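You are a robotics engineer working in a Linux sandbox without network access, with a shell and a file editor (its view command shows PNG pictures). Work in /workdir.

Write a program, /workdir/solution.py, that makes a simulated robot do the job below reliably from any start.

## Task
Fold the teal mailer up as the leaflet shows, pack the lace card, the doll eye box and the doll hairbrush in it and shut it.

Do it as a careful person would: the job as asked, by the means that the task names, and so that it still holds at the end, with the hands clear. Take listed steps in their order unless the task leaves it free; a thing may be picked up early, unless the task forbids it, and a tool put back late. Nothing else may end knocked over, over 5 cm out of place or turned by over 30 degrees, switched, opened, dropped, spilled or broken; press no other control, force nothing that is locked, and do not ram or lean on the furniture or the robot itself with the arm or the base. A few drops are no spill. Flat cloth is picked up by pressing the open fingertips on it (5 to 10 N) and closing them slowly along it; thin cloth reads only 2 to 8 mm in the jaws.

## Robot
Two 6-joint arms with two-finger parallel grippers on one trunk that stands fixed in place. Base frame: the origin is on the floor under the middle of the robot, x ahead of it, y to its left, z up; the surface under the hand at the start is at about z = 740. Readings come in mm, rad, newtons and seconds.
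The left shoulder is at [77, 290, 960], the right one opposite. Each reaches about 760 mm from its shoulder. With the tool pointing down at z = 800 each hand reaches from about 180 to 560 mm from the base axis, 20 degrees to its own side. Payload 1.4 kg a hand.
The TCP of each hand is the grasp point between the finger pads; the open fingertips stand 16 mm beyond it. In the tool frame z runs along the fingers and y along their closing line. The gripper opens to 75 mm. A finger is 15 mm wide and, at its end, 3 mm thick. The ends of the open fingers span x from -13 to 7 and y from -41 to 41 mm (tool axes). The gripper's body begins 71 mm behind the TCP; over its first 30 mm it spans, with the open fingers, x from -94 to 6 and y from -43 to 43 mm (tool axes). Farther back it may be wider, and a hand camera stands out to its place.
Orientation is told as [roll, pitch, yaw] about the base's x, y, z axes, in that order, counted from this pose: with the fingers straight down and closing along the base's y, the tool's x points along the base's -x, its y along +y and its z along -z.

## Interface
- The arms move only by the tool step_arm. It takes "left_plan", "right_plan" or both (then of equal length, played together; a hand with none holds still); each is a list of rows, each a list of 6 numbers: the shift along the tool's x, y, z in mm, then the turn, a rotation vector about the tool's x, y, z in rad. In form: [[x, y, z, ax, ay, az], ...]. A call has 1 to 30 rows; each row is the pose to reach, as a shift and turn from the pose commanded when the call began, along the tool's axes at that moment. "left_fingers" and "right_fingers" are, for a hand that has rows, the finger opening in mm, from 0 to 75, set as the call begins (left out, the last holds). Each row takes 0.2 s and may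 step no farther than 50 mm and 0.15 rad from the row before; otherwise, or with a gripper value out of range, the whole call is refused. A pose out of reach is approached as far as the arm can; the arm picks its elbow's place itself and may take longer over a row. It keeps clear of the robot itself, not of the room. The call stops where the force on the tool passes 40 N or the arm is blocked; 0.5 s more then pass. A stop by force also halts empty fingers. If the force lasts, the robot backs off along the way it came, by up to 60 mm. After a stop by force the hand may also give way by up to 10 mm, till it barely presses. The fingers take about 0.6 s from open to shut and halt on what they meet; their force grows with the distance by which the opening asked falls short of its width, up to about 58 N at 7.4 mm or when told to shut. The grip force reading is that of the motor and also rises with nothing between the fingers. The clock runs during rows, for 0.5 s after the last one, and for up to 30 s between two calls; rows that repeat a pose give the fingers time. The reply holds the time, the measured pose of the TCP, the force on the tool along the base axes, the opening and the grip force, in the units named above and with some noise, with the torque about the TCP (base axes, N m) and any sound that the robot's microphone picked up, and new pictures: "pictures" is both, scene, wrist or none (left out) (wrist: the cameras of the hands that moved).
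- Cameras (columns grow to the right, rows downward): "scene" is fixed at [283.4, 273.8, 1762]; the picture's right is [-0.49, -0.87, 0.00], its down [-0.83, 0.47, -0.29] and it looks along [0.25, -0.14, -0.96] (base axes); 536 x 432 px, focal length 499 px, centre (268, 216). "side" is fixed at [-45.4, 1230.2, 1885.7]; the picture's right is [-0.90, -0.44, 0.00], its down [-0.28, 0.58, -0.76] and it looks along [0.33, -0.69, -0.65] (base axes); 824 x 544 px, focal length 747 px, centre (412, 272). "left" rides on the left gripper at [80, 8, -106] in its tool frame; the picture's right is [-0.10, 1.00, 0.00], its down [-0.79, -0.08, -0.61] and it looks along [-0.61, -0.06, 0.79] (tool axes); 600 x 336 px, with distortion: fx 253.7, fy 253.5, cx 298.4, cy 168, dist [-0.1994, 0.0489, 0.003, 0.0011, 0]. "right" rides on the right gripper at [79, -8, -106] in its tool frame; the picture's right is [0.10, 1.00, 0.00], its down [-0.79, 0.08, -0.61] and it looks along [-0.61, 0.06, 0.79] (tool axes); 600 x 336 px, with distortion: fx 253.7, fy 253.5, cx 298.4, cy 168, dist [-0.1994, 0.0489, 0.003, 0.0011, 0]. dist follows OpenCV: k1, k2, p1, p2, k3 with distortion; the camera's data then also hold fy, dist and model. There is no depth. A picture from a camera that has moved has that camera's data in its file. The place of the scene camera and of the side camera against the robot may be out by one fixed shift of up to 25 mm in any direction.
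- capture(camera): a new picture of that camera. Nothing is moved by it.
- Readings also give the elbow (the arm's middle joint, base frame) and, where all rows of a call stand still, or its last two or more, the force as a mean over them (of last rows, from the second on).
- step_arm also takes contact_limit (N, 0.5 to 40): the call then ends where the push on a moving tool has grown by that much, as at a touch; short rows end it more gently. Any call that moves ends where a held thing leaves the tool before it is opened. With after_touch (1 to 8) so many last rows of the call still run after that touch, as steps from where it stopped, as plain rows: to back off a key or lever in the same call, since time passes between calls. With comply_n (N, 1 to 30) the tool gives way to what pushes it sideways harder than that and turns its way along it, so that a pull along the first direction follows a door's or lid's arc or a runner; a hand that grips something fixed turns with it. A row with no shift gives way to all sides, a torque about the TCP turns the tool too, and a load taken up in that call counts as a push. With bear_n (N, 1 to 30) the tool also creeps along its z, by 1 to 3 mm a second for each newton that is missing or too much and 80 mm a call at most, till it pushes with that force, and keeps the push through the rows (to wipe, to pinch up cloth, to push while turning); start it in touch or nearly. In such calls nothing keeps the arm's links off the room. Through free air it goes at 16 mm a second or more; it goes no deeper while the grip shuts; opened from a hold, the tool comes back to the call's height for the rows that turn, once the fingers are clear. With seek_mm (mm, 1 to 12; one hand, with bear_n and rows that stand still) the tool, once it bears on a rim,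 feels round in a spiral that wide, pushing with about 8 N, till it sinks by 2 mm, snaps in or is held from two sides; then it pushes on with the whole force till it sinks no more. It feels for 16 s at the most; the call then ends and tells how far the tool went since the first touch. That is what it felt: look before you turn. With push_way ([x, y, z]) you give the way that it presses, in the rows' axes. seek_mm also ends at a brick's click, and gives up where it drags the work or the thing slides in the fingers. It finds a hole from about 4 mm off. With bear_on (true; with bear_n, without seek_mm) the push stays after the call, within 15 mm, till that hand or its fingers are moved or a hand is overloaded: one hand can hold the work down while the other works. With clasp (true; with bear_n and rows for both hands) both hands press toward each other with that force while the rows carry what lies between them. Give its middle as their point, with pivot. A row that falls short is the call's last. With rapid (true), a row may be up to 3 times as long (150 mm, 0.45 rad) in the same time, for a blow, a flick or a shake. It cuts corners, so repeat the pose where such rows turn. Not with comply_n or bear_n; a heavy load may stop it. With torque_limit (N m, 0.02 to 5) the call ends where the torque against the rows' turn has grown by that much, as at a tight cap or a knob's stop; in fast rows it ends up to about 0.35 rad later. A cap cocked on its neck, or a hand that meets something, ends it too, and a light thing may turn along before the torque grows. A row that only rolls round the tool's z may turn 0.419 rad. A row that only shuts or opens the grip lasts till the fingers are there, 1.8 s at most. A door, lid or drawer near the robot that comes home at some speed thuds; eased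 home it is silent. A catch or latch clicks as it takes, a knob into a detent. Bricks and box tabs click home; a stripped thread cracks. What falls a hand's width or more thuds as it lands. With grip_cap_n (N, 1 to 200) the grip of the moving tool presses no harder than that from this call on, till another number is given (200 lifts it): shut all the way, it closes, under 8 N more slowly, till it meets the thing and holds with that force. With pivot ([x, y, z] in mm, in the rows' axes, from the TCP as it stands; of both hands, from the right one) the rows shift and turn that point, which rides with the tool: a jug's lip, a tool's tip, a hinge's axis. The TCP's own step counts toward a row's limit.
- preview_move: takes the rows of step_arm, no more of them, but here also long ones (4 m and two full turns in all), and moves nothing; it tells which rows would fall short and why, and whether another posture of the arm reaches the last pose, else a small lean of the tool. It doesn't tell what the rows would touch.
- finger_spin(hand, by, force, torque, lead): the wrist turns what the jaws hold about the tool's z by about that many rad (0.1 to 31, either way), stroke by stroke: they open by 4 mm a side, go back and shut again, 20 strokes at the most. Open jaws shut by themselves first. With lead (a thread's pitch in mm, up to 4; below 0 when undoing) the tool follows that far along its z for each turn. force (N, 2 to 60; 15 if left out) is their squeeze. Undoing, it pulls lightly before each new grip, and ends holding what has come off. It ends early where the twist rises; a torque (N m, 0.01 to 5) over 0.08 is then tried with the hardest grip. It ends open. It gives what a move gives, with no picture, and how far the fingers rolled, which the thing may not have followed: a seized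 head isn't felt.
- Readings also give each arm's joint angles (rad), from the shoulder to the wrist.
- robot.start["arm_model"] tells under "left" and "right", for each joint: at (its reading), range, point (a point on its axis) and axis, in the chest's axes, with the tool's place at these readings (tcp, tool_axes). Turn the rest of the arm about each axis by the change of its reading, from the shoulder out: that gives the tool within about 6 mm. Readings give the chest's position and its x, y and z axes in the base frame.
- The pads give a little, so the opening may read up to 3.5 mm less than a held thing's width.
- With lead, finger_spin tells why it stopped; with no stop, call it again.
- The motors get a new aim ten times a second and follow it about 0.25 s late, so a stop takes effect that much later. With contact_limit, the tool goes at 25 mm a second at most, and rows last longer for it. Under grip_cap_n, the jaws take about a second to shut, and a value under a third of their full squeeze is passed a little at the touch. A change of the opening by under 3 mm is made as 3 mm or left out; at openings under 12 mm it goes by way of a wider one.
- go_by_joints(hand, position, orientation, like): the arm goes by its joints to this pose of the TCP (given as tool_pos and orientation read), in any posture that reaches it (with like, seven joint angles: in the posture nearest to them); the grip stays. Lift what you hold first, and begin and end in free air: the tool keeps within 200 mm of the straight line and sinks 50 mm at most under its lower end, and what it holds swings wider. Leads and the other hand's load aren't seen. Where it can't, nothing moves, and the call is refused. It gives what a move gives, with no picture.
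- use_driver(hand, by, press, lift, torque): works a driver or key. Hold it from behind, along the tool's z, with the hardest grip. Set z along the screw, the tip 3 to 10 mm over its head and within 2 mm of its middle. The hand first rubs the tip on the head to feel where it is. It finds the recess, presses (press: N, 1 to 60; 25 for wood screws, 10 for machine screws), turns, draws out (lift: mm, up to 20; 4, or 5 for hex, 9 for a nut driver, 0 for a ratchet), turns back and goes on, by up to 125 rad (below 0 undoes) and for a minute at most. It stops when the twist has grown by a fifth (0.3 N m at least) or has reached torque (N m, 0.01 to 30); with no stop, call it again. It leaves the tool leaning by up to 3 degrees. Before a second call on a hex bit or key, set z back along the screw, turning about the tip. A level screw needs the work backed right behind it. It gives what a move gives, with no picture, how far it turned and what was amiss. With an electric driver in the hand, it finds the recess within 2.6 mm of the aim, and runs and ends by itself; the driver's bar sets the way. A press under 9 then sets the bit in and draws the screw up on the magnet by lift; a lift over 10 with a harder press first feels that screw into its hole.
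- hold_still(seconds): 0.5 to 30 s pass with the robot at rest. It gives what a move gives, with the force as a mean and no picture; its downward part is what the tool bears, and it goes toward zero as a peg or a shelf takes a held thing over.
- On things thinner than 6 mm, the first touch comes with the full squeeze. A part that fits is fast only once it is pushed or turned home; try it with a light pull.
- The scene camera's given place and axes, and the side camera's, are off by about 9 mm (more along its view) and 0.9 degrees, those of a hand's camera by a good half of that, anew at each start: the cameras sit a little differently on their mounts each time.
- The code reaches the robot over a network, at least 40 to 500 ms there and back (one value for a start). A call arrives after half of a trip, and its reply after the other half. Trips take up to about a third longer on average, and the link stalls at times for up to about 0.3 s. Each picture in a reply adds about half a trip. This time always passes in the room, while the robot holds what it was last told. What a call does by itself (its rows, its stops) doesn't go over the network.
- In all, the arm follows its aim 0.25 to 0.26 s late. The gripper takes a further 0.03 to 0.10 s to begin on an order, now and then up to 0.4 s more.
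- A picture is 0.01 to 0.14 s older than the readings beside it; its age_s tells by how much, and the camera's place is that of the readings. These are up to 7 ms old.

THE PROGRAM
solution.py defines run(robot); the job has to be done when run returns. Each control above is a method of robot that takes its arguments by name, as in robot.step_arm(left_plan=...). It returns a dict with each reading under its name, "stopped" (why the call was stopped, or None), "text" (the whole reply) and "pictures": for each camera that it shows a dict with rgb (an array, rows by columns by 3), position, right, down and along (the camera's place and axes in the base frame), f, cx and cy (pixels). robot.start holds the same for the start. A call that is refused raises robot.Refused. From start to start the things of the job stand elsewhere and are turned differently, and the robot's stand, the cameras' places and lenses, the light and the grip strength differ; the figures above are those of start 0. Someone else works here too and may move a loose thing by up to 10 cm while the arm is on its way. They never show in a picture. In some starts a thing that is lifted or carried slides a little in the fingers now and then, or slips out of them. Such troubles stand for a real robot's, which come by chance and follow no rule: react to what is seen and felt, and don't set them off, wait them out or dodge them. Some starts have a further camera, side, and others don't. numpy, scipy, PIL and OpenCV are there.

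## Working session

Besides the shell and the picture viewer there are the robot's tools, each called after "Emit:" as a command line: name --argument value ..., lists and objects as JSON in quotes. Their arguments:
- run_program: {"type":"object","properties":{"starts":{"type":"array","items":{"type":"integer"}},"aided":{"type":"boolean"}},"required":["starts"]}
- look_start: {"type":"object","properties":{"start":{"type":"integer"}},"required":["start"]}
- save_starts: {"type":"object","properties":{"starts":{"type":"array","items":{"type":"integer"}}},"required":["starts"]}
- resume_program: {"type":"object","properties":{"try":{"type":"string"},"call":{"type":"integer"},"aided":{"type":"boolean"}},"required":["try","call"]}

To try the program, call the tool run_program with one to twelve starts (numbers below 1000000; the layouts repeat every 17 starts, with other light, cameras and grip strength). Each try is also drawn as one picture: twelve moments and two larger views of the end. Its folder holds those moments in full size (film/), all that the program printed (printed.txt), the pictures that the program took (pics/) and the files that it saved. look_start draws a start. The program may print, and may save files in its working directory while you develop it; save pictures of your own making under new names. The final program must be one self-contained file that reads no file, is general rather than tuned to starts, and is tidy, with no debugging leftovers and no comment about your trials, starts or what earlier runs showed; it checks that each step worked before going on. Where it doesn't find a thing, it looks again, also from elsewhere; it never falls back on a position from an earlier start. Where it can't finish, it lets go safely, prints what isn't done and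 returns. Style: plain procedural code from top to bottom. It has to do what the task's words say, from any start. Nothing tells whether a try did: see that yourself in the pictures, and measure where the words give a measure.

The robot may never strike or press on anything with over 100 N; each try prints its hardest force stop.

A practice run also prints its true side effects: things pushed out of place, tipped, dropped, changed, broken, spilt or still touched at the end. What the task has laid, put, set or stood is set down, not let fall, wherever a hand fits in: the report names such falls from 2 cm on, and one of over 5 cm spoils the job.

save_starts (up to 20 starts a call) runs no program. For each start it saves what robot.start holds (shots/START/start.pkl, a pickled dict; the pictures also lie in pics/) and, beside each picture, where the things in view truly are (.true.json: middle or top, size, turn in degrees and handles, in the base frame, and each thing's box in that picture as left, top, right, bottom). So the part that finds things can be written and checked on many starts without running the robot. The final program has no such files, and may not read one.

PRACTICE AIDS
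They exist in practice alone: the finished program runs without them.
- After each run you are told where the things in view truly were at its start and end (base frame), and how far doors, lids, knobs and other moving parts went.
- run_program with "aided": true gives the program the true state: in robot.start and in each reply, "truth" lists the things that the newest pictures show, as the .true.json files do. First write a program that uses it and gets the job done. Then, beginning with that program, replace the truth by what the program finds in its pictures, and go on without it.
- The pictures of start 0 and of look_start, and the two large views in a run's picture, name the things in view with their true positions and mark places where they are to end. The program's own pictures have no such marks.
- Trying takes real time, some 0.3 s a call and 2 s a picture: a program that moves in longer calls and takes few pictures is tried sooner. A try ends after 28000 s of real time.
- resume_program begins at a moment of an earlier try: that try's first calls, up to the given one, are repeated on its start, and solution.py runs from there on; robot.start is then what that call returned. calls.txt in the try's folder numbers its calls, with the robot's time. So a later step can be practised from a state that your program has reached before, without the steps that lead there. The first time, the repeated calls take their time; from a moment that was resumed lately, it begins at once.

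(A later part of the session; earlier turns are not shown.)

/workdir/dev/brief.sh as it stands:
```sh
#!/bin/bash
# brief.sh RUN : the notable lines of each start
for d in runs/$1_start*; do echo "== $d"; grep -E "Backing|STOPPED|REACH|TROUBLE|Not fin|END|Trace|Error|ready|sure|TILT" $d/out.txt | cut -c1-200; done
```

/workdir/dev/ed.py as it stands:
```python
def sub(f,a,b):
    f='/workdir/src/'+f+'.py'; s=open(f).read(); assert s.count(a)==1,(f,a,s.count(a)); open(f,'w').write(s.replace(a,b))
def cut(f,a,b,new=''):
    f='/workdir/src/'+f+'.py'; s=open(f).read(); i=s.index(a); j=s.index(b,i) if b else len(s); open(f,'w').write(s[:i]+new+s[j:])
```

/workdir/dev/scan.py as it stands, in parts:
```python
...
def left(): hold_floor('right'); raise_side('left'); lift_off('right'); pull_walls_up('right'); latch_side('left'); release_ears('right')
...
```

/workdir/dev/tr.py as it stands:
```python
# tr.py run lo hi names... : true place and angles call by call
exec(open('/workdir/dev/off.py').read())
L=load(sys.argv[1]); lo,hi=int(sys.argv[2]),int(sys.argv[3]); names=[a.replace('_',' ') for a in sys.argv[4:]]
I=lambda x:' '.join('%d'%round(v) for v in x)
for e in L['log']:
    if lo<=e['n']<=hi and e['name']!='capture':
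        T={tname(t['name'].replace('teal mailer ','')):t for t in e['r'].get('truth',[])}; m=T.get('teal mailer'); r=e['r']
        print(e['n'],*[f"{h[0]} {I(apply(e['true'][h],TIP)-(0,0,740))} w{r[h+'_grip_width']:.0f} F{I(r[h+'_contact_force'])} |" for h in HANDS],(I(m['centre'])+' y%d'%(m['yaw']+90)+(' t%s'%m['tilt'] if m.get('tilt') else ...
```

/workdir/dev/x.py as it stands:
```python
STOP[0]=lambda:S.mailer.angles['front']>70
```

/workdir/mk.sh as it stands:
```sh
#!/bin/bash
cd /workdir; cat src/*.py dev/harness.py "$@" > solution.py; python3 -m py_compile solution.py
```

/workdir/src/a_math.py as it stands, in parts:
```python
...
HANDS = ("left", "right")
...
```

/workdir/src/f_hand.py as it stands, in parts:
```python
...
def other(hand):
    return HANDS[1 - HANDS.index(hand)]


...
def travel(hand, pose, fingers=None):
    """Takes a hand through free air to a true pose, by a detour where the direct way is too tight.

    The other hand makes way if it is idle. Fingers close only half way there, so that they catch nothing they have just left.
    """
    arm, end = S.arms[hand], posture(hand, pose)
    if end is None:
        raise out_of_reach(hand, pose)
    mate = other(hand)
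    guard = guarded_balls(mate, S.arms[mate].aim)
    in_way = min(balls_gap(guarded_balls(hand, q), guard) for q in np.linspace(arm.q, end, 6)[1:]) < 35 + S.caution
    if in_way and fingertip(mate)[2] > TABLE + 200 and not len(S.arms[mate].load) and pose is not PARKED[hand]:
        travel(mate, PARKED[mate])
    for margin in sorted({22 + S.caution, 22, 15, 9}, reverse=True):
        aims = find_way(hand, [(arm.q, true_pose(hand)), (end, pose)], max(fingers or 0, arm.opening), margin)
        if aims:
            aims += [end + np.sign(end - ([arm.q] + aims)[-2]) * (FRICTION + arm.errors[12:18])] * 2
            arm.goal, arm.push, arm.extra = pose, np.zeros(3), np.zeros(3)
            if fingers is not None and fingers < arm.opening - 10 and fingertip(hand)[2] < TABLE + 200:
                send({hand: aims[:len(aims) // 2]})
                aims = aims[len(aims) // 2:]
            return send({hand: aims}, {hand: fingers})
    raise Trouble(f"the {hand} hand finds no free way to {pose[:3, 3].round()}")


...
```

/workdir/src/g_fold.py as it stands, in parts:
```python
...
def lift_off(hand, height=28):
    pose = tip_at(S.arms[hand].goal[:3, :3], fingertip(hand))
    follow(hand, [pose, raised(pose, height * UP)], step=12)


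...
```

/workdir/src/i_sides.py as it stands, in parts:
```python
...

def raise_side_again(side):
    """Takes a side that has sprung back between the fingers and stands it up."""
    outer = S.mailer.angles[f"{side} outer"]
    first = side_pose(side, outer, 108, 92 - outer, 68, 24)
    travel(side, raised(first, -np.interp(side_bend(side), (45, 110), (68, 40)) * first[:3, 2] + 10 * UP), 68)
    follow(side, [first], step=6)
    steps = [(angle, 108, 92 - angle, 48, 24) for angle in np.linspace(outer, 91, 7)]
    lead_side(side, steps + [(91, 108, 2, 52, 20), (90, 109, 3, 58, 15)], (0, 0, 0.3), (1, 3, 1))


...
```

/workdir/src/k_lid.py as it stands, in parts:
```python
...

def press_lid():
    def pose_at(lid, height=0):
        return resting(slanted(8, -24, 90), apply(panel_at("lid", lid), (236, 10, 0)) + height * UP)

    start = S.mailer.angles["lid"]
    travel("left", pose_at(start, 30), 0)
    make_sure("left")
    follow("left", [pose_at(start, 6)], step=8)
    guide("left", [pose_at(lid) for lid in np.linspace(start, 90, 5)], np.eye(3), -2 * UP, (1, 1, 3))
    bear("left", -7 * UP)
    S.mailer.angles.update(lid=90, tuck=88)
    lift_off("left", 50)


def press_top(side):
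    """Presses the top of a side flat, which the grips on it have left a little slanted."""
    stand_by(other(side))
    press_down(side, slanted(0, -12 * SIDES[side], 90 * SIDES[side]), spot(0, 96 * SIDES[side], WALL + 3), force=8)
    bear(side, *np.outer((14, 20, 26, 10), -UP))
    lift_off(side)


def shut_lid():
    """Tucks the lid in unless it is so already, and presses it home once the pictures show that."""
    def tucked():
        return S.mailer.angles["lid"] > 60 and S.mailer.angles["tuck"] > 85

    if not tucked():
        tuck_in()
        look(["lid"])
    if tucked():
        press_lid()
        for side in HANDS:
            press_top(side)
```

```bash
cd /workdir && python3 dev/tr.py 100.2 694 716 front back right_front_ear right_back_ear left_outer 2>&1 | cut -c1-220; python3 dev/touch.py 100.2 670 right 700 713 2>&1 | cut -c1-200; python3 dev/tr.py 100.15 258 270 back lid left_back_ear right_back_ear | cut -c1-200
```

```text
694 l 382 202 88 w74 F0 0 3 | r 394 21 100 w75 F-2 -3 0 | 403 114 741 y0 front=74 right front ear=86 right back ear=76 left outer=90 
695 l 382 202 88 w74 F-1 0 3 | r 392 19 79 w75 F0 0 1 | 403 114 741 y0 right front ear=86 right back ear=76 left outer=90 
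696 l 382 202 88 w74 F0 0 3 | r 392 20 78 w75 F3 2 0 | 403 114 741 y0 right front ear=86 right back ear=76 left outer=90 
697 l 382 202 88 w74 F-1 0 4 | r 390 18 79 w75 F3 4 1 | 403 114 741 y0 right front ear=86 right back ear=76 left outer=90 
698 l 382 202 88 w74 F-1 1 3 | r 392 16 80 w75 F-4 -2 0 | 403 114 741 y0 right front ear=86 right back ear=76 left outer=90 
699 l 382 202 88 w74 F-1 0 3 | r 392 19 81 w75 F1 0 -2 | 403 114 741 y0 right front ear=86 right back ear=76 left outer=90 
700 l 382 202 88 w74 F0 1 2 | r 391 20 73 w75 F-3 -3 4 | 403 114 741 y0 right front ear=86 right back ear=75 left outer=90 
701 l 382 202 88 w74 F0 0 4 | r 392 18 72 w75 F0 -1 4 | 403 114 741 y0 right front ear=84 right back ear=73 left outer=90 
702 l 382 202 88 w74 F-1 0 4 | r 393 18 73 w75 F6 4 6 | 403 114 741 y0 right front ear=84 right back ear=72 left outer=90 
703 l 382 202 88 w74 F0 0 2 | r 390 14 72 w75 F-2 -4 6 | 403 114 741 y0 right front ear=80 right back ear=70 left outer=90 
704 l 382 202 88 w74 F0 1 2 | r 393 15 71 w70 F4 2 8 | 402 114 741 y0 right front ear=80 right back ear=69 left outer=90 
705 l 382 202 88 w74 F-1 1 2 | r 395 15 67 w66 F1 -2 10 | 402 114 741 y0 right front ear=80 right back ear=68 left outer=90 
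706 l 382 202 88 w74 F-1 0 3 | r 390 14 61 w63 F4 0 8 | 397 113 741 y-6 front=92 right front ear=77 right back ear=66 left outer=90 
707 l 382 202 88 w74 F-2 0 2 | r 388 14 61 w59 F2 -2 6 | 397 113 741 y-6 front=92 right front ear=77 right back ear=68 left outer=90 
708 l 382 202 88 w74 F0 0 3 | r 386 15 60 w54 F3 0 8 | 396 113 741 y-7 front=92 right front ear=78 right back ear=68 left outer=90 
709 l 382 202 88 w74 F-1 0 3 | r 385 15 59 w51 F2 0 7 | 396 113 741 y-7 front=92 right front ear=79 right back ear=68 left outer=90 
710 l 382 202 88 w74 F0 0 3 | r 385 15 58 w47 F3 2 9 | 396 112 741 y-7 front=92 right front ear=79 right back ear=68 left outer=90 
711 l 382 202 88 w74 F0 1 3 | r 384 14 57 w43 F-1 -1 7 | 396 112 741 y-7 front=92 right front ear=78 right back ear=68 left outer=90 
712 l 382 202 88 w74 F0 1 2 | r 383 14 55 w39 F1 -1 8 | 396 112 741 y-7 front=92 right front ear=78 right back ear=68 left outer=90 
713 l 382 202 88 w74 F0 0 3 | r 383 13 54 w35 F4 2 12 | 395 112 741 y-8 front=92 right front ear=78 right back ear=68 left outer=90 
714 l 382 202 88 w74 F0 0 3 | r 383 13 56 w35 F2 2 4 | 395 112 741 y-8 front=92 right front ear=78 right back ear=68 left outer=90 
715 l 382 202 88 w74 F0 0 2 | r 385 -1 149 w35 F-1 -1 -2 | 395 112 741 y-8 front=82 back=71 right front ear=78 right back ear=68 left outer=90 
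716 l 382 203 87 w74 F-1 -1 0 | r 385 -1 149 w35 F-1 0 -2 | 395 112 741 y-8 front=82 back=71 right front ear=78 right back ear=68 left outer=90 
700 right front ear -1 ball(0 2 14) at(-125 -137 1) | right back ear -1 ball(6 -2 14) at(122 -139 4) | front 39 ball(0 2 14) at(-125 -98 44)
701 right back ear -2 ball(6 -2 14) at(122 -138 2) | right front ear -1 ball(0 2 14) at(-124 -139 0) | back 39 ball(-6 -2 14) at(124 -94 44)
702 right front ear -1 ball(0 2 14) at(-124 -138 2) | right back ear 0 ball(6 -2 14) at(122 -138 5) | back 40 ball(0 -2 14) at(123 -99 44)
703 right front ear -1 ball(0 2 14) at(-126 -135 1) | right back ear 0 ball(6 -2 14) at(120 -142 5) | front 37 ball(-6 2 14) at(-127 -96 41)
704 right front ear -2 ball(0 2 14) at(-122 -140 3) | right back ear 1 ball(6 -2 14) at(120 -140 5) | back 41 ball(-6 -2 14) at(122 -95 46)
705 right front ear -1 ball(0 2 14) at(-118 -143 4) | right back ear 1 ball(6 -2 14) at(117 -138 6) | back 40 ball(-6 -2 14) at(119 -95 44)
706 right front ear -1 ball(0 2 14) at(-124 -137 2) | right back ear 1 ball(6 -2 6) at(121 -129 6) | back 30 ball(0 -2 14) at(114 -97 34)
707 right front ear -1 ball(0 2 14) at(-125 -137 2) | right back ear 1 ball(6 -2 6) at(120 -132 6) | back 33 ball(0 -2 14) at(113 -97 37)
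708 right front ear -1 ball(0 2 14) at(-124 -140 3) | right back ear 3 ball(6 -2 -4) at(128 -135 8) | back 34 ball(6 -2 14) at(110 -101 37)
709 right front ear -1 ball(0 2 14) at(-123 -140 2) | right back ear 3 ball(6 -2 -4) at(126 -137 8) | back 36 ball(6 -2 14) at(109 -102 39)
710 right front ear -1 ball(0 2 14) at(-121 -141 3) | right back ear 4 ball(6 -2 -4) at(124 -139 10) | back 38 ball(6 -2 14) at(106 -101 42)
711 right front ear -1 ball(0 2 14) at(-121 -143 3) | right back ear 4 ball(6 -2 -4) at(122 -142 9) | back 40 ball(6 -2 14) at(105 -103 44)
712 right front ear -0 ball(0 2 14) at(-119 -144 4) | right back ear 5 ball(6 -2 -4) at(120 -143 10) | back 42 ball(6 -2 14) at(102 -103 46)
713 right front ear -0 ball(0 2 14) at(-117 -149 4) | right back ear 3 ball(6 -2 -4) at(119 -143 8) | back 41 ball(6 -2 14) at(101 -104 45)
258 l 306 269 231 w0 F2 0 2 | r 308 -51 229 w0 F3 2 1 | 333 97 741 y5 lid=1 left back ear=-6 right back ear=-6 
259 l 261 237 28 w0 F-1 2 2 | r 308 -51 229 w0 F2 3 1 | 333 97 741 y5 back=80 lid=1 left back ear=-6 
261 l 262 238 7 w0 F0 0 2 | r 307 -51 229 w0 F3 2 1 | 333 97 741 y5 back=80 lid=1 left back ear=-6 
262 l 262 237 2 w0 F0 -1 9 | r 307 -51 229 w0 F3 2 1 | 333 97 742 y5 back=80 lid=1 left back ear=-6 
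263 l 262 237 2 w0 F1 0 8 | r 332 -50 30 w0 F0 0 1 | 333 97 742 y5 left back ear=-6 right back ear=-6 
265 l 262 237 2 w0 F-1 0 10 | r 332 -49 7 w0 F1 1 1 | 333 97 742 y5 left back ear=-6 right back ear=-6 
266 l 262 237 2 w0 F0 1 10 | r 331 -51 2 w0 F1 1 9 | 333 97 741 y5 left back ear=-6 right back ear=-6 
267 l 348 263 2 w0 F-5 0 7 | r 395 -25 2 w0 F-3 2 6 | 396 118 741 y2 left back ear=-6 right back ear=-6 
268 l 349 262 31 w0 F0 0 -2 | r 395 -25 2 w0 F-3 0 8 | 396 118 741 y2 left back ear=-6 right back ear=-6 
269 l 349 262 31 w0 F0 0 -2 | r 395 -26 30 w0 F0 -1 -2 | 396 118 741 y2 left back ear=-6 right back ear=-6 
270 l 335 273 228 w0 F-4 0 -2 | r 395 -25 30 w0 F0 0 -3 | 396 118 741 y2 back=74 lid=0 right back ear=-6 
```

```bash
cd /workdir && python3 dev/touch.py 100.15 258 right 263 269 2>&1 | cut -c1-200;  python3 dev/touch.py 100.15 258 left 262 269 2>&1 | cut -c1-200; python3 dev/tr.py 100.2 670 695 back right_back_ear right_front_ear left_outer 2>&1 | cut -c1-220 | awk 'NR<8 || NR>17'; python3 dev/touch.py 100.2 670 right 671 677 2>&1 | cut -c1-200;  python3 dev/touch.py 100.2 670 right 690 694 2>&1 | cut -c1-200
```

```text
263 tuck 14 ball(0) at(265 -58 54) | lid 15 ball(0) at(265 -58 55) | right wing 21 ball(0) at(265 -58 55)
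265 right outer 4 ball(6 -2 14) at(-1 -152 9) | lid 10 ball(0) at(243 -58 51) | tuck 11 ball(0) at(244 -58 51)
266 right outer -1 ball(-6 -2 14) at(-2 -142 3) | lid 7 ball(0) at(237 -58 48) | tuck 10 ball(0) at(237 -58 48)
267 lid -7 ball(0) at(240 -58 34) | tuck -4 ball(0) at(240 -58 34) | right outer -1 ball(-6 -2 14) at(9 -139 3)
268 lid -7 ball(0) at(240 -58 34) | tuck -4 ball(0) at(240 -58 34) | right outer -1 ball(-6 -2 14) at(9 -139 3)
269 tuck 3 ball(0) at(268 -55 43) | lid 5 ball(0) at(268 -55 43) | right wing 14 ball(0) at(268 -55 43)
262 left outer -1 ball(-6 2 14) at(-43 140 4) | left front ear 15 ball(-6 -2 14) at(-48 140 8) | left top 17 ball(6 -2 14) at(-47 152 4)
263 left outer -1 ball(-6 2 14) at(-43 140 4) | left front ear 15 ball(-6 -2 14) at(-48 140 8) | left top 17 ball(6 -2 14) at(-47 152 4)
265 left outer -1 ball(-6 2 14) at(-43 140 4) | left front ear 15 ball(-6 -2 14) at(-48 140 8) | left top 17 ball(6 -2 14) at(-47 152 4)
266 left outer -1 ball(-6 2 14) at(-43 140 4) | left front ear 15 ball(-6 -2 14) at(-48 140 8) | left top 17 ball(6 -2 14) at(-47 152 4)
267 left outer -1 ball(-6 2 14) at(-28 143 4) | left wing 10 ball(0) at(235 111 51) | left top 14 ball(6 -2 14) at(-30 155 4)
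268 tuck 28 ball(0) at(266 82 69) | left wing 29 ball(0) at(266 115 63) | left outer 29 ball(-6 -2 14) at(-30 141 33)
269 tuck 28 ball(0) at(266 82 69) | left wing 29 ball(0) at(266 115 64) | left outer 29 ball(-6 -2 14) at(-30 141 33)
670 l 351 275 227 w0 F0 0 1 | r 349 -44 228 w0 F3 3 2 | 403 114 741 y0 right back ear=87 right front ear=86 
671 l 351 275 227 w0 F-1 -1 1 | r 381 86 31 w0 F-3 -3 1 | 403 114 741 y0 back=71 right back ear=87 right front ear=86 left outer=0 
673 l 350 276 227 w0 F0 0 1 | r 380 87 10 w0 F-1 0 1 | 403 114 741 y0 back=71 right back ear=87 right front ear=86 left outer=0 
674 l 350 276 226 w0 F1 0 1 | r 377 85 1 w0 F0 0 13 | 402 114 741 y0 back=71 right back ear=87 right front ear=86 left outer=0 
675 l 380 369 32 w0 F-4 -2 1 | r 377 85 1 w0 F0 0 14 | 402 114 741 y0 back=71 right back ear=87 right front ear=86 left outer=0 
676 l 379 352 4 w0 F2 2 0 | r 377 85 1 w0 F-1 0 13 | 402 114 741 y0 back=71 right back ear=87 right front ear=86 left outer=0 
677 l 378 346 22 w0 F5 4 -2 | r 377 85 1 w0 F-1 0 13 | 402 114 741 y0 back=71 right back ear=87 right front ear=86 left outer=3 
688 l 385 223 108 w74 F2 2 2 | r 377 85 1 w0 F0 1 13 | 402 114 741 y0 back=71 right back ear=87 right front ear=86 left outer=80 
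689 l 386 210 104 w74 F5 1 1 | r 377 85 1 w0 F0 1 14 | 402 114 741 y0 back=71 right back ear=87 right front ear=86 left outer=88 
690 l 383 208 102 w74 F0 1 0 | r 377 85 1 w0 F-1 0 13 | 402 114 741 y0 back=71 right back ear=87 right front ear=86 left outer=90 
691 l 381 204 97 w74 F-5 2 2 | r 377 85 1 w0 F0 0 13 | 402 114 741 y0 back=71 right back ear=87 right front ear=86 left outer=91 
692 l 381 201 89 w74 F1 1 6 | r 377 85 1 w0 F0 0 13 | 402 114 741 y0 back=71 right back ear=87 right front ear=86 left outer=91 
693 l 382 202 89 w74 F0 0 2 | r 379 83 27 w0 F0 -1 -2 | 402 114 741 y0 back=71 right back ear=87 right front ear=86 left outer=90 
694 l 382 202 88 w74 F0 0 3 | r 394 21 100 w75 F-2 -3 0 | 403 114 741 y0 right back ear=76 right front ear=86 left outer=90 
695 l 382 202 88 w74 F-1 0 3 | r 392 19 79 w75 F0 0 1 | 403 114 741 y0 right back ear=76 right front ear=86 left outer=90 
671 floor 25 ball(6 -2 14) at(-17 -32 30) | right front ear 38 ball(-2 -10 -44) at(-131 -153 48) | lid 41 ball(-80 -10 -62) at(174 -42 53)
673 floor 5 ball(6 -2 14) at(-16 -33 9) | right front ear 20 ball(-8 -31 -86) at(-147 -161 18) | right back ear 29 ball(-32 -31 -86) at(144 -183 23)
674 floor -2 ball(-6 -2 14) at(-7 -33 3) | right front ear 10 ball(-8 -31 -86) at(-138 -158 16) | right back ear 20 ball(-32 -31 -86) at(135 -181 21)
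675 floor -2 ball(-6 -2 14) at(-7 -33 3) | right front ear 10 ball(-8 -31 -86) at(-138 -158 16) | right back ear 20 ball(-32 -31 -86) at(135 -181 21)
676 floor -2 ball(-6 -2 14) at(-7 -33 3) | right front ear 10 ball(-8 -31 -86) at(-138 -158 16) | right back ear 20 ball(-32 -31 -86) at(135 -181 21)
677 floor -2 ball(-6 -2 14) at(-7 -33 3) | right front ear 10 ball(-8 -31 -86) at(-138 -158 16) | right back ear 20 ball(-32 -31 -86) at(135 -181 21)
690 floor -2 ball(-6 -2 14) at(-7 -33 3) | right front ear 10 ball(-8 -31 -86) at(-138 -159 16) | right back ear 19 ball(-32 -31 -86) at(135 -181 20)
691 floor -2 ball(-6 -2 14) at(-7 -33 3) | right front ear 10 ball(-8 -31 -86) at(-138 -159 16) | right back ear 19 ball(-32 -31 -86) at(135 -180 20)
692 floor -2 ball(-6 -2 14) at(-7 -33 3) | right front ear 10 ball(-8 -31 -86) at(-138 -159 16) | right back ear 19 ball(-32 -31 -86) at(135 -180 20)
693 floor 23 ball(6 -2 14) at(-18 -34 28) | right front ear 35 ball(-2 -10 -44) at(-130 -151 45) | lid 42 ball(-80 -10 -62) at(172 -45 54)
694 right back ear 25 ball(6 -2 14) at(149 -145 8) | right front ear 25 ball(6 2 14) at(-150 -146 -1) | right wing 47 ball(6 -2 14) at(149 -100 52)
```

```bash
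cd /workdir && python3 - <<'EOF'
import sys; sys.path.insert(0,'dev')
from ed import *
cut('k_lid','def press_top(side):','def shut_lid():','')
sub('k_lid','''        press_lid()
        for side in HANDS:
            press_top(side)
''','''        press_lid()
''')
sub('f_hand','if fingers is not None and fingers < arm.opening - 10 and','if fingers is not None and abs(fingers - arm.opening) > 10 and')
sub('f_hand','Fingers close only half way there, so that they catch nothing they have just left.','Fingers open or close only half way there, so that they catch nothing they have just left.')
sub('i_sides','''        raise_side_again(side)
    lift_off(other(side))''','''        raise_side_again(side)
    lift_off(other(side), 55)''')
EOF
tail -18 src/k_lid.py; : > dev/x.py; ./mk.sh dev/x.py
```

```text
    guide("left", [pose_at(lid) for lid in np.linspace(start, 90, 5)], np.eye(3), -2 * UP, (1, 1, 3))
    bear("left", -7 * UP)
    S.mailer.angles.update(lid=90, tuck=88)
    lift_off("left", 50)


def shut_lid():
    """Tucks the lid in unless it is so already, and presses it home once the pictures show that."""
    def tucked():
        return S.mailer.angles["lid"] > 60 and S.mailer.angles["tuck"] > 85

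    if not tucked():
        tuck_in()
        look(["lid"])
    if tucked():
        press_lid()
```

Emit:
run_program --starts '[106,109,113,118,102,105]' --aided true

```text
start 106: the program ran to its end; ended at 1961 s after 1034 calls; force stops 0; side effects: none; picture: runs/102_start106/film.png
truly, at the start (base frame, mm): teal mailer middle [348.0, 66.0, 741.0], turned -96.0 degrees; lace card middle [428.0, -190.0, 748.0], turned 67.0 degrees; teal mailer inside top [352.0, 66.0, 743.0], turned -96.0 degrees; doll eye box middle [310.0, -267.0, 748.0], turned 141.0 degrees; doll hairbrush middle [561.0, -211.0, 748.0], turned -106.0 degrees; teal mailer front wall middle [251.0, 77.0, 741.0], turned to 0.0 degrees (shut 90.0, open 0.0); teal mailer left outer wall middle [363.0, 201.0, 741.0], turned to 0.0 degrees (shut 90.0, open 0.0); teal mailer right inner wall middle [326.0, -147.0, 741.0], turned to 0.0 degrees (shut 90.0, open 0.0); teal mailer left front ear middle [265.0, 199.0, 741.0], turned to -0.0 degrees (shut 90.0, open 0.0); pinned hair strip middle [335.0, -408.0, 756.0], turned 180.0 degrees; teal mailer back wall middle [446.0, 56.0, 741.0], turned to -0.0 degrees (shut 90.0, open 0.0); pinned hair strip middle [391.0, -408.0, 756.0], turned -180.0 degrees; teal mailer left wall top middle [367.0, 240.0, 741.0], turned to 0.0 degrees (shut 90.0, open 0.0); teal mailer right wall top middle [330.0, -108.0, 741.0], turned to 0.0 degrees (shut 90.0, open 0.0); teal mailer left back ear middle [457.0, 178.0, 741.0], turned to 0.0 degrees (shut 90.0, open 0.0); pinned hair strip middle [447.0, -408.0, 756.0], turned -180.0 degrees
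truly, at the end (base frame, mm): teal mailer right wall top middle [384.0, -8.0, 815.0], turned to 86.1 degrees (shut 90.0, open 0.0); teal mailer left wall top middle [404.0, 181.0, 815.0], turned to 83.6 degrees (shut 90.0, open 0.0); teal mailer right lid wing middle [386.0, 1.0, 785.0], turned to 93.6 degrees (shut 90.0, open 0.0); teal mailer right outer wall middle [384.0, -12.0, 778.0], turned to 89.6 degrees (shut 90.0, open 0.0); teal mailer right inner wall middle [384.0, -4.0, 779.0], turned to 93.4 degrees (shut 90.0, open 0.0); teal mailer left lid wing middle [405.0, 170.0, 785.0], turned to 95.8 degrees (shut 90.0, open 0.0); teal mailer left outer wall middle [405.0, 184.0, 778.0], turned to 89.7 degrees (shut 90.0, open 0.0); teal mailer left inner wall middle [404.0, 177.0, 779.0], turned to 95.8 degrees (shut 90.0, open 0.0); teal mailer lid middle [395.0, 86.0, 812.0], turned to 91.3 degrees (shut 90.0, open 0.0); teal mailer front wall middle [333.0, 93.0, 778.0], turned to 89.4 degrees (shut 90.0, open 0.0); teal mailer back wall middle [455.0, 80.0, 778.0], turned to 90.9 degrees (shut 90.0, open 0.0); pinned hair strip middle [335.0, -408.0, 756.0], turned 180.0 degrees; pinned hair strip middle [391.0, -408.0, 756.0], turned -180.0 degrees; pinned hair strip middle [447.0, -408.0, 756.0], turned -180.0 degrees; pinned hair strip middle [503.0, -408.0, 756.0], turned -180.0 degrees; pinned hair strip middle [559.0, -408.0, 756.0], turned -180.0 degrees
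truly, parts that move: teal mailer front wall turns from 90 (shut) to 0 (open) degrees: 0 at the start, 0 to 144.1 on the way, 89.4 at the end; teal mailer left outer wall turns from 90 (shut) to 0 (open) degrees: 0 at the start, -4.5 to 90.4 on the way, 89.7 at the end; teal mailer right inner wall turns from 90 (shut) to 0 (open) degrees: 0 at the start, -0.1 to 137.8 on the way, 93.4 at the end; teal mailer left front ear turns from 90 (shut) to 0 (open) degrees: -0 at the start, -14.5 to 166.2 on the way, 89.6 at the end; teal mailer back wall turns from 90 (shut) to 0 (open) degrees: -0 at the start, -0.1 to 146.8 on the way, 90.9 at the end; teal mailer left wall top turns from 90 (shut) to 0 (open) degrees: 0 at the start, -0.7 to 90.1 on the way, 83.6 at the end; teal mailer right wall top turns from 90 (shut) to 0 (open) degrees: 0 at the start, -0.7 to 90.4 on the way, 86.1 at the end; teal mailer left back ear turns from 90 (shut) to 0 (open) degrees: 0 at the start, -22.1 to 169 on the way, 89.6 at the end
real 1032 cpu 69 sim 1959.0

start 109: the program ran to its end; ended at 1846 s after 1119 calls; force stops 1, the hardest at 40 N; side effects: none; picture: runs/102_start109/film.png
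truly, at the start (base frame, mm): teal mailer middle [401.0, 214.0, 741.0], turned -94.0 degrees; lace card middle [416.0, -129.0, 748.0], turned 164.0 degrees; teal mailer inside top [405.0, 214.0, 743.0], turned -94.0 degrees; doll eye box middle [659.0, 10.0, 748.0], turned 60.0 degrees; doll hairbrush middle [569.0, -65.0, 748.0], turned -63.0 degrees; teal mailer front wall middle [304.0, 220.0, 741.0], turned to 0.0 degrees (shut 90.0, open 0.0); teal mailer left front ear middle [313.0, 343.0, 741.0], turned to -0.0 degrees (shut 90.0, open 0.0); teal mailer right front ear middle [297.0, 98.0, 741.0], turned to -0.0 degrees (shut 90.0, open 0.0); pinned hair strip middle [335.0, -258.0, 756.0], turned -180.0 degrees; teal mailer left outer wall middle [410.0, 349.0, 741.0], turned to 0.0 degrees (shut 90.0, open 0.0); teal mailer right outer wall middle [393.0, 79.0, 741.0], turned to -0.0 degrees (shut 90.0, open 0.0); pinned hair strip middle [391.0, -258.0, 756.0], turned -180.0 degrees; teal mailer right inner wall middle [387.0, 0.0, 741.0], turned to 0.0 degrees (shut 90.0, open 0.0); teal mailer back wall middle [499.0, 208.0, 741.0], turned to -0.0 degrees (shut 90.0, open 0.0); teal mailer left wall top middle [413.0, 388.0, 741.0], turned to 0.0 degrees (shut 90.0, open 0.0); pinned hair strip middle [447.0, -258.0, 756.0], turned -180.0 degrees
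truly, at the end (base frame, mm): teal mailer right wall top middle [398.0, -10.0, 815.0], turned to 76.3 degrees (shut 90.0, open 0.0); teal mailer left wall top middle [417.0, 180.0, 815.0], turned to 85.1 degrees (shut 90.0, open 0.0); teal mailer right lid wing middle [400.0, -2.0, 785.0], turned to 89.8 degrees (shut 90.0, open 0.0); teal mailer right outer wall middle [398.0, -13.0, 778.0], turned to 89.8 degrees (shut 90.0, open 0.0); teal mailer right inner wall middle [399.0, -6.0, 780.0], turned to 103.0 degrees (shut 90.0, open 0.0); teal mailer left lid wing middle [417.0, 170.0, 785.0], turned to 93.7 degrees (shut 90.0, open 0.0); teal mailer left outer wall middle [417.0, 183.0, 778.0], turned to 89.6 degrees (shut 90.0, open 0.0); teal mailer left inner wall middle [416.0, 176.0, 779.0], turned to 94.3 degrees (shut 90.0, open 0.0); teal mailer lid middle [408.0, 85.0, 812.0], turned to 91.2 degrees (shut 90.0, open 0.0); teal mailer front wall middle [346.0, 91.0, 778.0], turned to 89.3 degrees (shut 90.0, open 0.0); teal mailer back wall middle [468.0, 79.0, 778.0], turned to 91.0 degrees (shut 90.0, open 0.0); pinned hair strip middle [391.0, -258.0, 756.0], turned -180.0 degrees; pinned hair strip middle [335.0, -258.0, 756.0], turned -180.0 degrees; pinned hair strip middle [447.0, -258.0, 756.0], turned -180.0 degrees; pinned hair strip middle [503.0, -257.0, 756.0], turned -180.0 degrees; pinned hair strip middle [559.0, -257.0, 756.0], turned -180.0 degrees
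truly, parts that move: teal mailer front wall turns from 90 (shut) to 0 (open) degrees: 0 at the start, 0 to 144 on the way, 89.3 at the end; teal mailer left front ear turns from 90 (shut) to 0 (open) degrees: -0 at the start, -14.7 to 167.5 on the way, 89.6 at the end; teal mailer right front ear turns from 90 (shut) to 0 (open) degrees: -0 at the start, -19.9 to 164.4 on the way, 89.6 at the end; teal mailer left outer wall turns from 90 (shut) to 0 (open) degrees: 0 at the start, -4.1 to 90.3 on the way, 89.6 at the end; teal mailer right outer wall turns from 90 (shut) to 0 (open) degrees: -0 at the start, -0.1 to 90.4 on the way, 89.8 at the end; teal mailer right inner wall turns from 90 (shut) to 0 (open) degrees: 0 at the start, 0 to 137.3 on the way, 103 at the end; teal mailer back wall turns from 90 (shut) to 0 (open) degrees: -0 at the start, -0.1 to 145.7 on the way, 91 at the end; teal mailer left wall top turns from 90 (shut) to 0 (open) degrees: 0 at the start, -0.5 to 91.1 on the way, 85.1 at the end
real 1018 cpu 95 sim 1845.7

start 113: the program ran to its end; ended at 1785 s after 1045 calls; force stops 1, the hardest at 40 N; side effects: none; picture: runs/102_start113/film.png
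truly, at the start (base frame, mm): teal mailer middle [431.0, 143.0, 741.0], turned -113.0 degrees; lace card middle [478.0, -139.0, 748.0], turned -8.0 degrees; teal mailer inside top [434.0, 141.0, 743.0], turned -113.0 degrees; doll eye box middle [678.0, -121.0, 748.0], turned 117.0 degrees; doll hairbrush middle [604.0, -234.0, 748.0], turned -163.0 degrees; teal mailer front wall middle [341.0, 182.0, 741.0], turned to 0.0 degrees (shut 90.0, open 0.0); pinned hair strip middle [385.0, -308.0, 756.0], turned 180.0 degrees; teal mailer left front ear middle [390.0, 294.0, 741.0], turned to -0.0 degrees (shut 90.0, open 0.0); pinned hair strip middle [441.0, -308.0, 756.0], turned -180.0 degrees; teal mailer right inner wall middle [346.0, -54.0, 741.0], turned to 0.0 degrees (shut 90.0, open 0.0); teal mailer left outer wall middle [484.0, 267.0, 741.0], turned to 0.0 degrees (shut 90.0, open 0.0); teal mailer right front ear middle [293.0, 69.0, 741.0], turned to -0.0 degrees (shut 90.0, open 0.0); teal mailer right wall top middle [361.0, -18.0, 741.0], turned to 0.0 degrees (shut 90.0, open 0.0); teal mailer left wall top middle [500.0, 304.0, 741.0], turned to 0.0 degrees (shut 90.0, open 0.0); pinned hair strip middle [497.0, -308.0, 756.0], turned -180.0 degrees; teal mailer back wall middle [521.0, 104.0, 741.0], turned to -0.0 degrees (shut 90.0, open 0.0)
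truly, at the end (base frame, mm): teal mailer right wall top middle [394.0, -15.0, 815.0], turned to 85.5 degrees (shut 90.0, open 0.0); teal mailer left wall top middle [414.0, 174.0, 815.0], turned to 85.6 degrees (shut 90.0, open 0.0); teal mailer right lid wing middle [396.0, -7.0, 785.0], turned to 89.6 degrees (shut 90.0, open 0.0); teal mailer right outer wall middle [393.0, -19.0, 778.0], turned to 89.6 degrees (shut 90.0, open 0.0); teal mailer right inner wall middle [394.0, -11.0, 779.0], turned to 93.9 degrees (shut 90.0, open 0.0); teal mailer left front ear middle [380.0, 178.0, 777.0], turned to 89.6 degrees (shut 90.0, open 0.0); teal mailer left lid wing middle [415.0, 164.0, 785.0], turned to 93.3 degrees (shut 90.0, open 0.0); teal mailer left outer wall middle [415.0, 177.0, 778.0], turned to 89.6 degrees (shut 90.0, open 0.0); teal mailer left inner wall middle [414.0, 170.0, 779.0], turned to 93.8 degrees (shut 90.0, open 0.0); teal mailer lid middle [404.0, 79.0, 812.0], turned to 91.2 degrees (shut 90.0, open 0.0); teal mailer front wall middle [342.0, 86.0, 778.0], turned to 89.3 degrees (shut 90.0, open 0.0); teal mailer tuck flap middle [345.0, 86.0, 777.0], turned to 88.4 degrees (shut 90.0, open 0.0); teal mailer back wall middle [464.0, 73.0, 778.0], turned to 91.0 degrees (shut 90.0, open 0.0); pinned hair strip middle [385.0, -308.0, 756.0], turned 180.0 degrees; pinned hair strip middle [441.0, -308.0, 756.0], turned -180.0 degrees; pinned hair strip middle [497.0, -308.0, 756.0], turned -180.0 degrees
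truly, parts that move: teal mailer front wall turns from 90 (shut) to 0 (open) degrees: 0 at the start, 0 to 143.6 on the way, 89.3 at the end; teal mailer left front ear turns from 90 (shut) to 0 (open) degrees: -0 at the start, -14.3 to 167 on the way, 89.6 at the end; teal mailer right inner wall turns from 90 (shut) to 0 (open) degrees: 0 at the start, 0 to 133.8 on the way, 93.9 at the end; teal mailer left outer wall turns from 90 (shut) to 0 (open) degrees: 0 at the start, -5.2 to 90.3 on the way, 89.6 at the end; teal mailer right front ear turns from 90 (shut) to 0 (open) degrees: -0 at the start, -18.2 to 167.2 on the way, 89.6 at the end; teal mailer right wall top turns from 90 (shut) to 0 (open) degrees: 0 at the start, -2 to 90.7 on the way, 85.5 at the end; teal mailer left wall top turns from 90 (shut) to 0 (open) degrees: 0 at the start, -0.8 to 91.2 on the way, 85.6 at the end; teal mailer back wall turns from 90 (shut) to 0 (open) degrees: -0 at the start, -0.1 to 146.2 on the way, 91 at the end
real 957 cpu 75 sim 1783.8

start 118: the program ran to its end; ended at 1835 s after 1127 calls; force stops 1, the hardest at 40 N; side effects: none; picture: runs/102_start118/film.png
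truly, at the start (base frame, mm): teal mailer middle [369.0, 112.0, 741.0], turned -122.0 degrees; lace card middle [321.0, -270.0, 748.0], turned 26.0 degrees; teal mailer inside top [372.0, 110.0, 743.0], turned -122.0 degrees; doll eye box middle [355.0, -187.0, 748.0], turned -105.0 degrees; doll hairbrush middle [542.0, -216.0, 748.0], turned -110.0 degrees; teal mailer front wall middle [285.0, 163.0, 741.0], turned to 0.0 degrees (shut 90.0, open 0.0); teal mailer right front ear middle [222.0, 58.0, 741.0], turned to -0.0 degrees (shut 90.0, open 0.0); teal mailer right outer wall middle [298.0, -3.0, 741.0], turned to -0.0 degrees (shut 90.0, open 0.0); pinned hair strip middle [341.0, -358.0, 756.0], turned -180.0 degrees; pinned hair strip middle [285.0, -358.0, 756.0], turned 180.0 degrees; pinned hair strip middle [397.0, -358.0, 756.0], turned -180.0 degrees; teal mailer back wall middle [452.0, 61.0, 741.0], turned to -0.0 degrees (shut 90.0, open 0.0); teal mailer right wall top middle [277.0, -37.0, 741.0], turned to 0.0 degrees (shut 90.0, open 0.0); teal mailer right inner wall middle [256.0, -70.0, 741.0], turned to 0.0 degrees (shut 90.0, open 0.0); teal mailer left front ear middle [350.0, 267.0, 741.0], turned to -0.0 degrees (shut 90.0, open 0.0); teal mailer right back ear middle [387.0, -43.0, 741.0], turned to 0.0 degrees (shut 90.0, open 0.0)
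truly, at the end (base frame, mm): teal mailer right wall top middle [376.0, -13.0, 815.0], turned to 86.2 degrees (shut 90.0, open 0.0); teal mailer left wall top middle [400.0, 176.0, 815.0], turned to 85.4 degrees (shut 90.0, open 0.0); teal mailer right lid wing middle [378.0, -5.0, 785.0], turned to 90.5 degrees (shut 90.0, open 0.0); teal mailer right outer wall middle [376.0, -16.0, 778.0], turned to 89.6 degrees (shut 90.0, open 0.0); teal mailer right inner wall middle [376.0, -9.0, 779.0], turned to 93.3 degrees (shut 90.0, open 0.0); teal mailer left lid wing middle [400.0, 166.0, 785.0], turned to 92.6 degrees (shut 90.0, open 0.0); teal mailer left outer wall middle [400.0, 179.0, 778.0], turned to 89.6 degrees (shut 90.0, open 0.0); teal mailer left inner wall middle [400.0, 172.0, 779.0], turned to 94.1 degrees (shut 90.0, open 0.0); teal mailer lid middle [388.0, 82.0, 812.0], turned to 91.3 degrees (shut 90.0, open 0.0); teal mailer front wall middle [327.0, 89.0, 778.0], turned to 89.3 degrees (shut 90.0, open 0.0); teal mailer back wall middle [448.0, 74.0, 778.0], turned to 90.9 degrees (shut 90.0, open 0.0); pinned hair strip middle [341.0, -358.0, 756.0], turned -180.0 degrees; pinned hair strip middle [397.0, -358.0, 756.0], turned -180.0 degrees; pinned hair strip middle [285.0, -358.0, 756.0], turned 180.0 degrees; pinned hair strip middle [453.0, -358.0, 756.0], turned -180.0 degrees; pinned hair strip middle [509.0, -358.0, 756.0], turned -180.0 degrees
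truly, parts that move: teal mailer front wall turns from 90 (shut) to 0 (open) degrees: 0 at the start, 0 to 144.2 on the way, 89.3 at the end; teal mailer right front ear turns from 90 (shut) to 0 (open) degrees: -0 at the start, -20.4 to 164.7 on the way, 89.6 at the end; teal mailer right outer wall turns from 90 (shut) to 0 (open) degrees: -0 at the start, -0.1 to 90.4 on the way, 89.6 at the end; teal mailer back wall turns from 90 (shut) to 0 (open) degrees: -0 at the start, -0.1 to 146.1 on the way, 90.9 at the end; teal mailer right wall top turns from 90 (shut) to 0 (open) degrees: 0 at the start, -1.7 to 90.7 on the way, 86.2 at the end; teal mailer right inner wall turns from 90 (shut) to 0 (open) degrees: 0 at the start, 0 to 138.2 on the way, 93.3 at the end; teal mailer left front ear turns from 90 (shut) to 0 (open) degrees: -0 at the start, -15.2 to 168 on the way, 89.6 at the end; teal mailer right back ear turns from 90 (shut) to 0 (open) degrees: 0 at the start, -19.9 to 161.8 on the way, 89.6 at the end
real 1013 cpu 87 sim 1834.7

start 102: the program ran to its end; ended at 1744 s after 1039 calls; force stops 0; side effects: none; picture: runs/102_start102/film.png
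truly, at the start (base frame, mm): teal mailer middle [423.0, 164.0, 741.0], turned -78.0 degrees; lace card middle [583.0, -103.0, 748.0], turned 105.0 degrees; teal mailer inside top [427.0, 165.0, 743.0], turned -78.0 degrees; doll eye box middle [426.0, -138.0, 748.0], turned 176.0 degrees; doll hairbrush middle [680.0, -109.0, 748.0], turned -172.0 degrees; pinned hair strip middle [385.0, -546.0, 756.0], turned 0.0 degrees; pinned hair strip middle [441.0, -546.0, 756.0], turned 0.0 degrees; teal mailer front wall middle [328.0, 143.0, 741.0], turned to 0.0 degrees (shut 90.0, open 0.0); pinned hair strip middle [497.0, -546.0, 756.0], turned 0.0 degrees; teal mailer left front ear middle [302.0, 263.0, 741.0], turned to -0.0 degrees (shut 90.0, open 0.0); teal mailer right front ear middle [356.0, 24.0, 741.0], turned to -0.0 degrees (shut 90.0, open 0.0); pinned hair strip middle [553.0, -546.0, 756.0], turned 0.0 degrees; teal mailer left outer wall middle [394.0, 296.0, 741.0], turned to 0.0 degrees (shut 90.0, open 0.0); teal mailer right outer wall middle [453.0, 33.0, 741.0], turned to -0.0 degrees (shut 90.0, open 0.0); teal mailer left wall top middle [386.0, 335.0, 741.0], turned to 0.0 degrees (shut 90.0, open 0.0); teal mailer right wall top middle [461.0, -6.0, 741.0], turned to 0.0 degrees (shut 90.0, open 0.0)
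truly, at the end (base frame, mm): teal mailer right wall top middle [379.0, -11.0, 815.0], turned to 86.0 degrees (shut 90.0, open 0.0); teal mailer left wall top middle [399.0, 178.0, 815.0], turned to 85.1 degrees (shut 90.0, open 0.0); teal mailer right lid wing middle [381.0, -4.0, 785.0], turned to 89.9 degrees (shut 90.0, open 0.0); teal mailer right outer wall middle [378.0, -15.0, 778.0], turned to 89.6 degrees (shut 90.0, open 0.0); teal mailer right inner wall middle [379.0, -8.0, 779.0], turned to 93.4 degrees (shut 90.0, open 0.0); teal mailer left lid wing middle [400.0, 168.0, 785.0], turned to 94.1 degrees (shut 90.0, open 0.0); teal mailer left outer wall middle [400.0, 181.0, 778.0], turned to 89.6 degrees (shut 90.0, open 0.0); teal mailer left inner wall middle [399.0, 174.0, 779.0], turned to 94.4 degrees (shut 90.0, open 0.0); teal mailer lid middle [389.0, 83.0, 812.0], turned to 91.4 degrees (shut 90.0, open 0.0); teal mailer front wall middle [327.0, 90.0, 778.0], turned to 89.5 degrees (shut 90.0, open 0.0); teal mailer back wall middle [449.0, 77.0, 778.0], turned to 90.8 degrees (shut 90.0, open 0.0); pinned hair strip middle [385.0, -258.0, 756.0], turned -180.0 degrees; pinned hair strip middle [441.0, -258.0, 756.0], turned -180.0 degrees; pinned hair strip middle [497.0, -257.0, 756.0], turned -180.0 degrees; pinned hair strip middle [553.0, -257.0, 756.0], turned -180.0 degrees; pinned hair strip middle [609.0, -257.0, 756.0], turned -180.0 degrees
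truly, parts that move: teal mailer front wall turns from 90 (shut) to 0 (open) degrees: 0 at the start, -0.3 to 144 on the way, 89.5 at the end; teal mailer left front ear turns from 90 (shut) to 0 (open) degrees: -0 at the start, -14.5 to 169.5 on the way, 89.6 at the end; teal mailer right front ear turns from 90 (shut) to 0 (open) degrees: -0 at the start, -19.5 to 168.6 on the way, 89.6 at the end; teal mailer left outer wall turns from 90 (shut) to 0 (open) degrees: 0 at the start, -5.2 to 90.4 on the way, 89.6 at the end; teal mailer right outer wall turns from 90 (shut) to 0 (open) degrees: -0 at the start, -0.1 to 90.4 on the way, 89.6 at the end; teal mailer left wall top turns from 90 (shut) to 0 (open) degrees: 0 at the start, -0.7 to 90.1 on the way, 85.1 at the end; teal mailer right wall top turns from 90 (shut) to 0 (open) degrees: 0 at the start, -1.8 to 90.4 on the way, 86 at the end; teal mailer left inner wall turns from 90 (shut) to 0 (open) degrees: 0 at the start, 0 to 137.5 on the way, 94.4 at the end
real 951 cpu 85 sim 1743.3

start 105: the program ran to its end; ended at 1763 s after 1065 calls; force stops 0; side effects: none; picture: runs/102_start105/film.png
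truly, at the start (base frame, mm): teal mailer middle [411.0, 272.0, 741.0], turned -114.0 degrees; lace card middle [502.0, -104.0, 748.0], turned -152.0 degrees; teal mailer inside top [414.0, 271.0, 743.0], turned -114.0 degrees; doll eye box middle [338.0, -16.0, 748.0], turned 75.0 degrees; doll hairbrush middle [656.0, -59.0, 748.0], turned -79.0 degrees; teal mailer right front ear middle [273.0, 200.0, 741.0], turned to -0.0 degrees (shut 90.0, open 0.0); teal mailer right outer wall middle [356.0, 149.0, 741.0], turned to -0.0 degrees (shut 90.0, open 0.0); teal mailer front wall middle [321.0, 312.0, 741.0], turned to 0.0 degrees (shut 90.0, open 0.0); pinned hair strip middle [335.0, -496.0, 756.0], turned 0.0 degrees; teal mailer right wall top middle [340.0, 113.0, 741.0], turned to 0.0 degrees (shut 90.0, open 0.0); pinned hair strip middle [391.0, -496.0, 756.0], turned 0.0 degrees; teal mailer right inner wall middle [324.0, 77.0, 741.0], turned to 0.0 degrees (shut 90.0, open 0.0); teal mailer right back ear middle [449.0, 121.0, 741.0], turned to 0.0 degrees (shut 90.0, open 0.0); teal mailer back wall middle [500.0, 233.0, 741.0], turned to -0.0 degrees (shut 90.0, open 0.0); pinned hair strip middle [447.0, -496.0, 756.0], turned 0.0 degrees; teal mailer left front ear middle [372.0, 424.0, 741.0], turned to -0.0 degrees (shut 90.0, open 0.0)
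truly, at the end (base frame, mm): teal mailer right wall top middle [377.0, -8.0, 815.0], turned to 85.8 degrees (shut 90.0, open 0.0); teal mailer left wall top middle [403.0, 181.0, 815.0], turned to 84.3 degrees (shut 90.0, open 0.0); teal mailer right lid wing middle [379.0, 1.0, 785.0], turned to 91.5 degrees (shut 90.0, open 0.0); teal mailer right outer wall middle [376.0, -11.0, 778.0], turned to 89.6 degrees (shut 90.0, open 0.0); teal mailer right inner wall middle [377.0, -4.0, 779.0], turned to 93.6 degrees (shut 90.0, open 0.0); teal mailer left lid wing middle [403.0, 171.0, 785.0], turned to 93.1 degrees (shut 90.0, open 0.0); teal mailer left outer wall middle [403.0, 184.0, 778.0], turned to 89.7 degrees (shut 90.0, open 0.0); teal mailer left inner wall middle [402.0, 177.0, 779.0], turned to 95.1 degrees (shut 90.0, open 0.0); teal mailer lid middle [390.0, 86.0, 812.0], turned to 91.4 degrees (shut 90.0, open 0.0); pinned hair strip middle [335.0, -208.0, 756.0], turned -180.0 degrees; teal mailer front wall middle [328.0, 95.0, 778.0], turned to 89.5 degrees (shut 90.0, open 0.0); teal mailer tuck flap middle [331.0, 94.0, 777.0], turned to 88.3 degrees (shut 90.0, open 0.0); pinned hair strip middle [391.0, -208.0, 756.0], turned -180.0 degrees; pinned hair strip middle [447.0, -208.0, 756.0], turned -180.0 degrees; teal mailer back wall middle [450.0, 78.0, 778.0], turned to 90.8 degrees (shut 90.0, open 0.0); pinned hair strip middle [503.0, -207.0, 756.0], turned -180.0 degrees
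truly, parts that move: teal mailer right front ear turns from 90 (shut) to 0 (open) degrees: -0 at the start, -19.1 to 164.8 on the way, 89.6 at the end; teal mailer right outer wall turns from 90 (shut) to 0 (open) degrees: -0 at the start, -0.1 to 90.4 on the way, 89.6 at the end; teal mailer front wall turns from 90 (shut) to 0 (open) degrees: 0 at the start, 0 to 143.7 on the way, 89.5 at the end; teal mailer right wall top turns from 90 (shut) to 0 (open) degrees: 0 at the start, -1.8 to 90.3 on the way, 85.8 at the end; teal mailer right inner wall turns from 90 (shut) to 0 (open) degrees: 0 at the start, 0 to 135.3 on the way, 93.6 at the end; teal mailer right back ear turns from 90 (shut) to 0 (open) degrees: 0 at the start, -20.7 to 161.7 on the way, 89.6 at the end; teal mailer back wall turns from 90 (shut) to 0 (open) degrees: -0 at the start, -0.1 to 146.4 on the way, 90.8 at the end; teal mailer left front ear turns from 90 (shut) to 0 (open) degrees: -0 at the start, -14.2 to 168.1 on the way, 89.6 at the end
real 960 cpu 85 sim 1762.1
```

```bash
cd /workdir; dev/brief.sh 102
```

```text
== runs/102_start102
ready 24 station 532 -256 ck 110
END front=90 back=91 lid=91 tuck=88? LFear=90 LBear=90? Lwing=94 Louter=90 Ltop=85 Linner=94 RFear=90 RBear=90 Rwing=90 Router=90 Rtop=86 Rinner=93
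== runs/102_start105
ready 23 station 481 -208 ck 110
  sure 629 75 105
END front=90 back=91 lid=91 tuck=88 LFear=90 LBear=90? Lwing=93 Louter=90 Ltop=84 Linner=95 RFear=90 RBear=90 Rwing=92 Router=90 Rtop=86 Rinner=94
== runs/102_start106
ready 24 station 472 -406 ck 110
END front=89 back=91 lid=91 tuck=88? LFear=90 LBear=90 Lwing=96 Louter=90 Ltop=84 Linner=96 RFear=90? RBear=90 Rwing=94 Router=90 Rtop=86 Rinner=93
== runs/102_start109
ready 24 station 460 -256 ck 110
STOPPED 139 stopped in row 7 (right hand): the force on the tool passed its limit at 40 N (the readings are from after the stop); the commanded pose is now the measured one
  at 139 ['put_aside', 'pick_up', 'pick_up', 'follow', 'send'] Backing off: stopped in row 7 (right hand): the force on the tool passed its limit at 40 N (the readings are from after the stop); the co
END front=89 back=91 lid=91 tuck=88? LFear=90 LBear=90? Lwing=94 Louter=90 Ltop=85 Linner=94 RFear=90 RBear=90 Rwing=90 Router=90 Rtop=76 Rinner=103
== runs/102_start113
ready 24 station 523 -301 ck 110
  sure 313 58 93
STOPPED 395 stopped in row 1 (right hand): the force on the tool passed its limit at 40 N (the readings are from after the stop); the commanded pose is now the measured one
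  at 395 ['fold_front_wall', 'sweep', 'guide', 'guide', 'follow', 'send'] Backing off: stopped in row 1 (right hand): the force on the tool passed its limit at 40 N (the readings are from after the st
END front=89 back=91 lid=91 tuck=88 LFear=90 LBear=90? Lwing=93 Louter=90 Ltop=86 Linner=94 RFear=90 RBear=90 Rwing=90 Router=90 Rtop=86 Rinner=94
== runs/102_start118
ready 24 station 433 -352 ck 110
  at 575 ['fold_side', 'pull_walls_up', 'guide', 'guide'] Backing off: the right fingers are held up
STOPPED 681 stopped in row 3 (left hand): the force on the tool passed its limit at 40 N (the readings are from after the stop); the commanded pose is now the measured one
END front=89 back=91 lid=91 tuck=88? LFear=90 LBear=90 Lwing=93 Louter=90 Ltop=85 Linner=94 RFear=90? RBear=90 Rwing=90 Router=90 Rtop=86 Rinner=93
```

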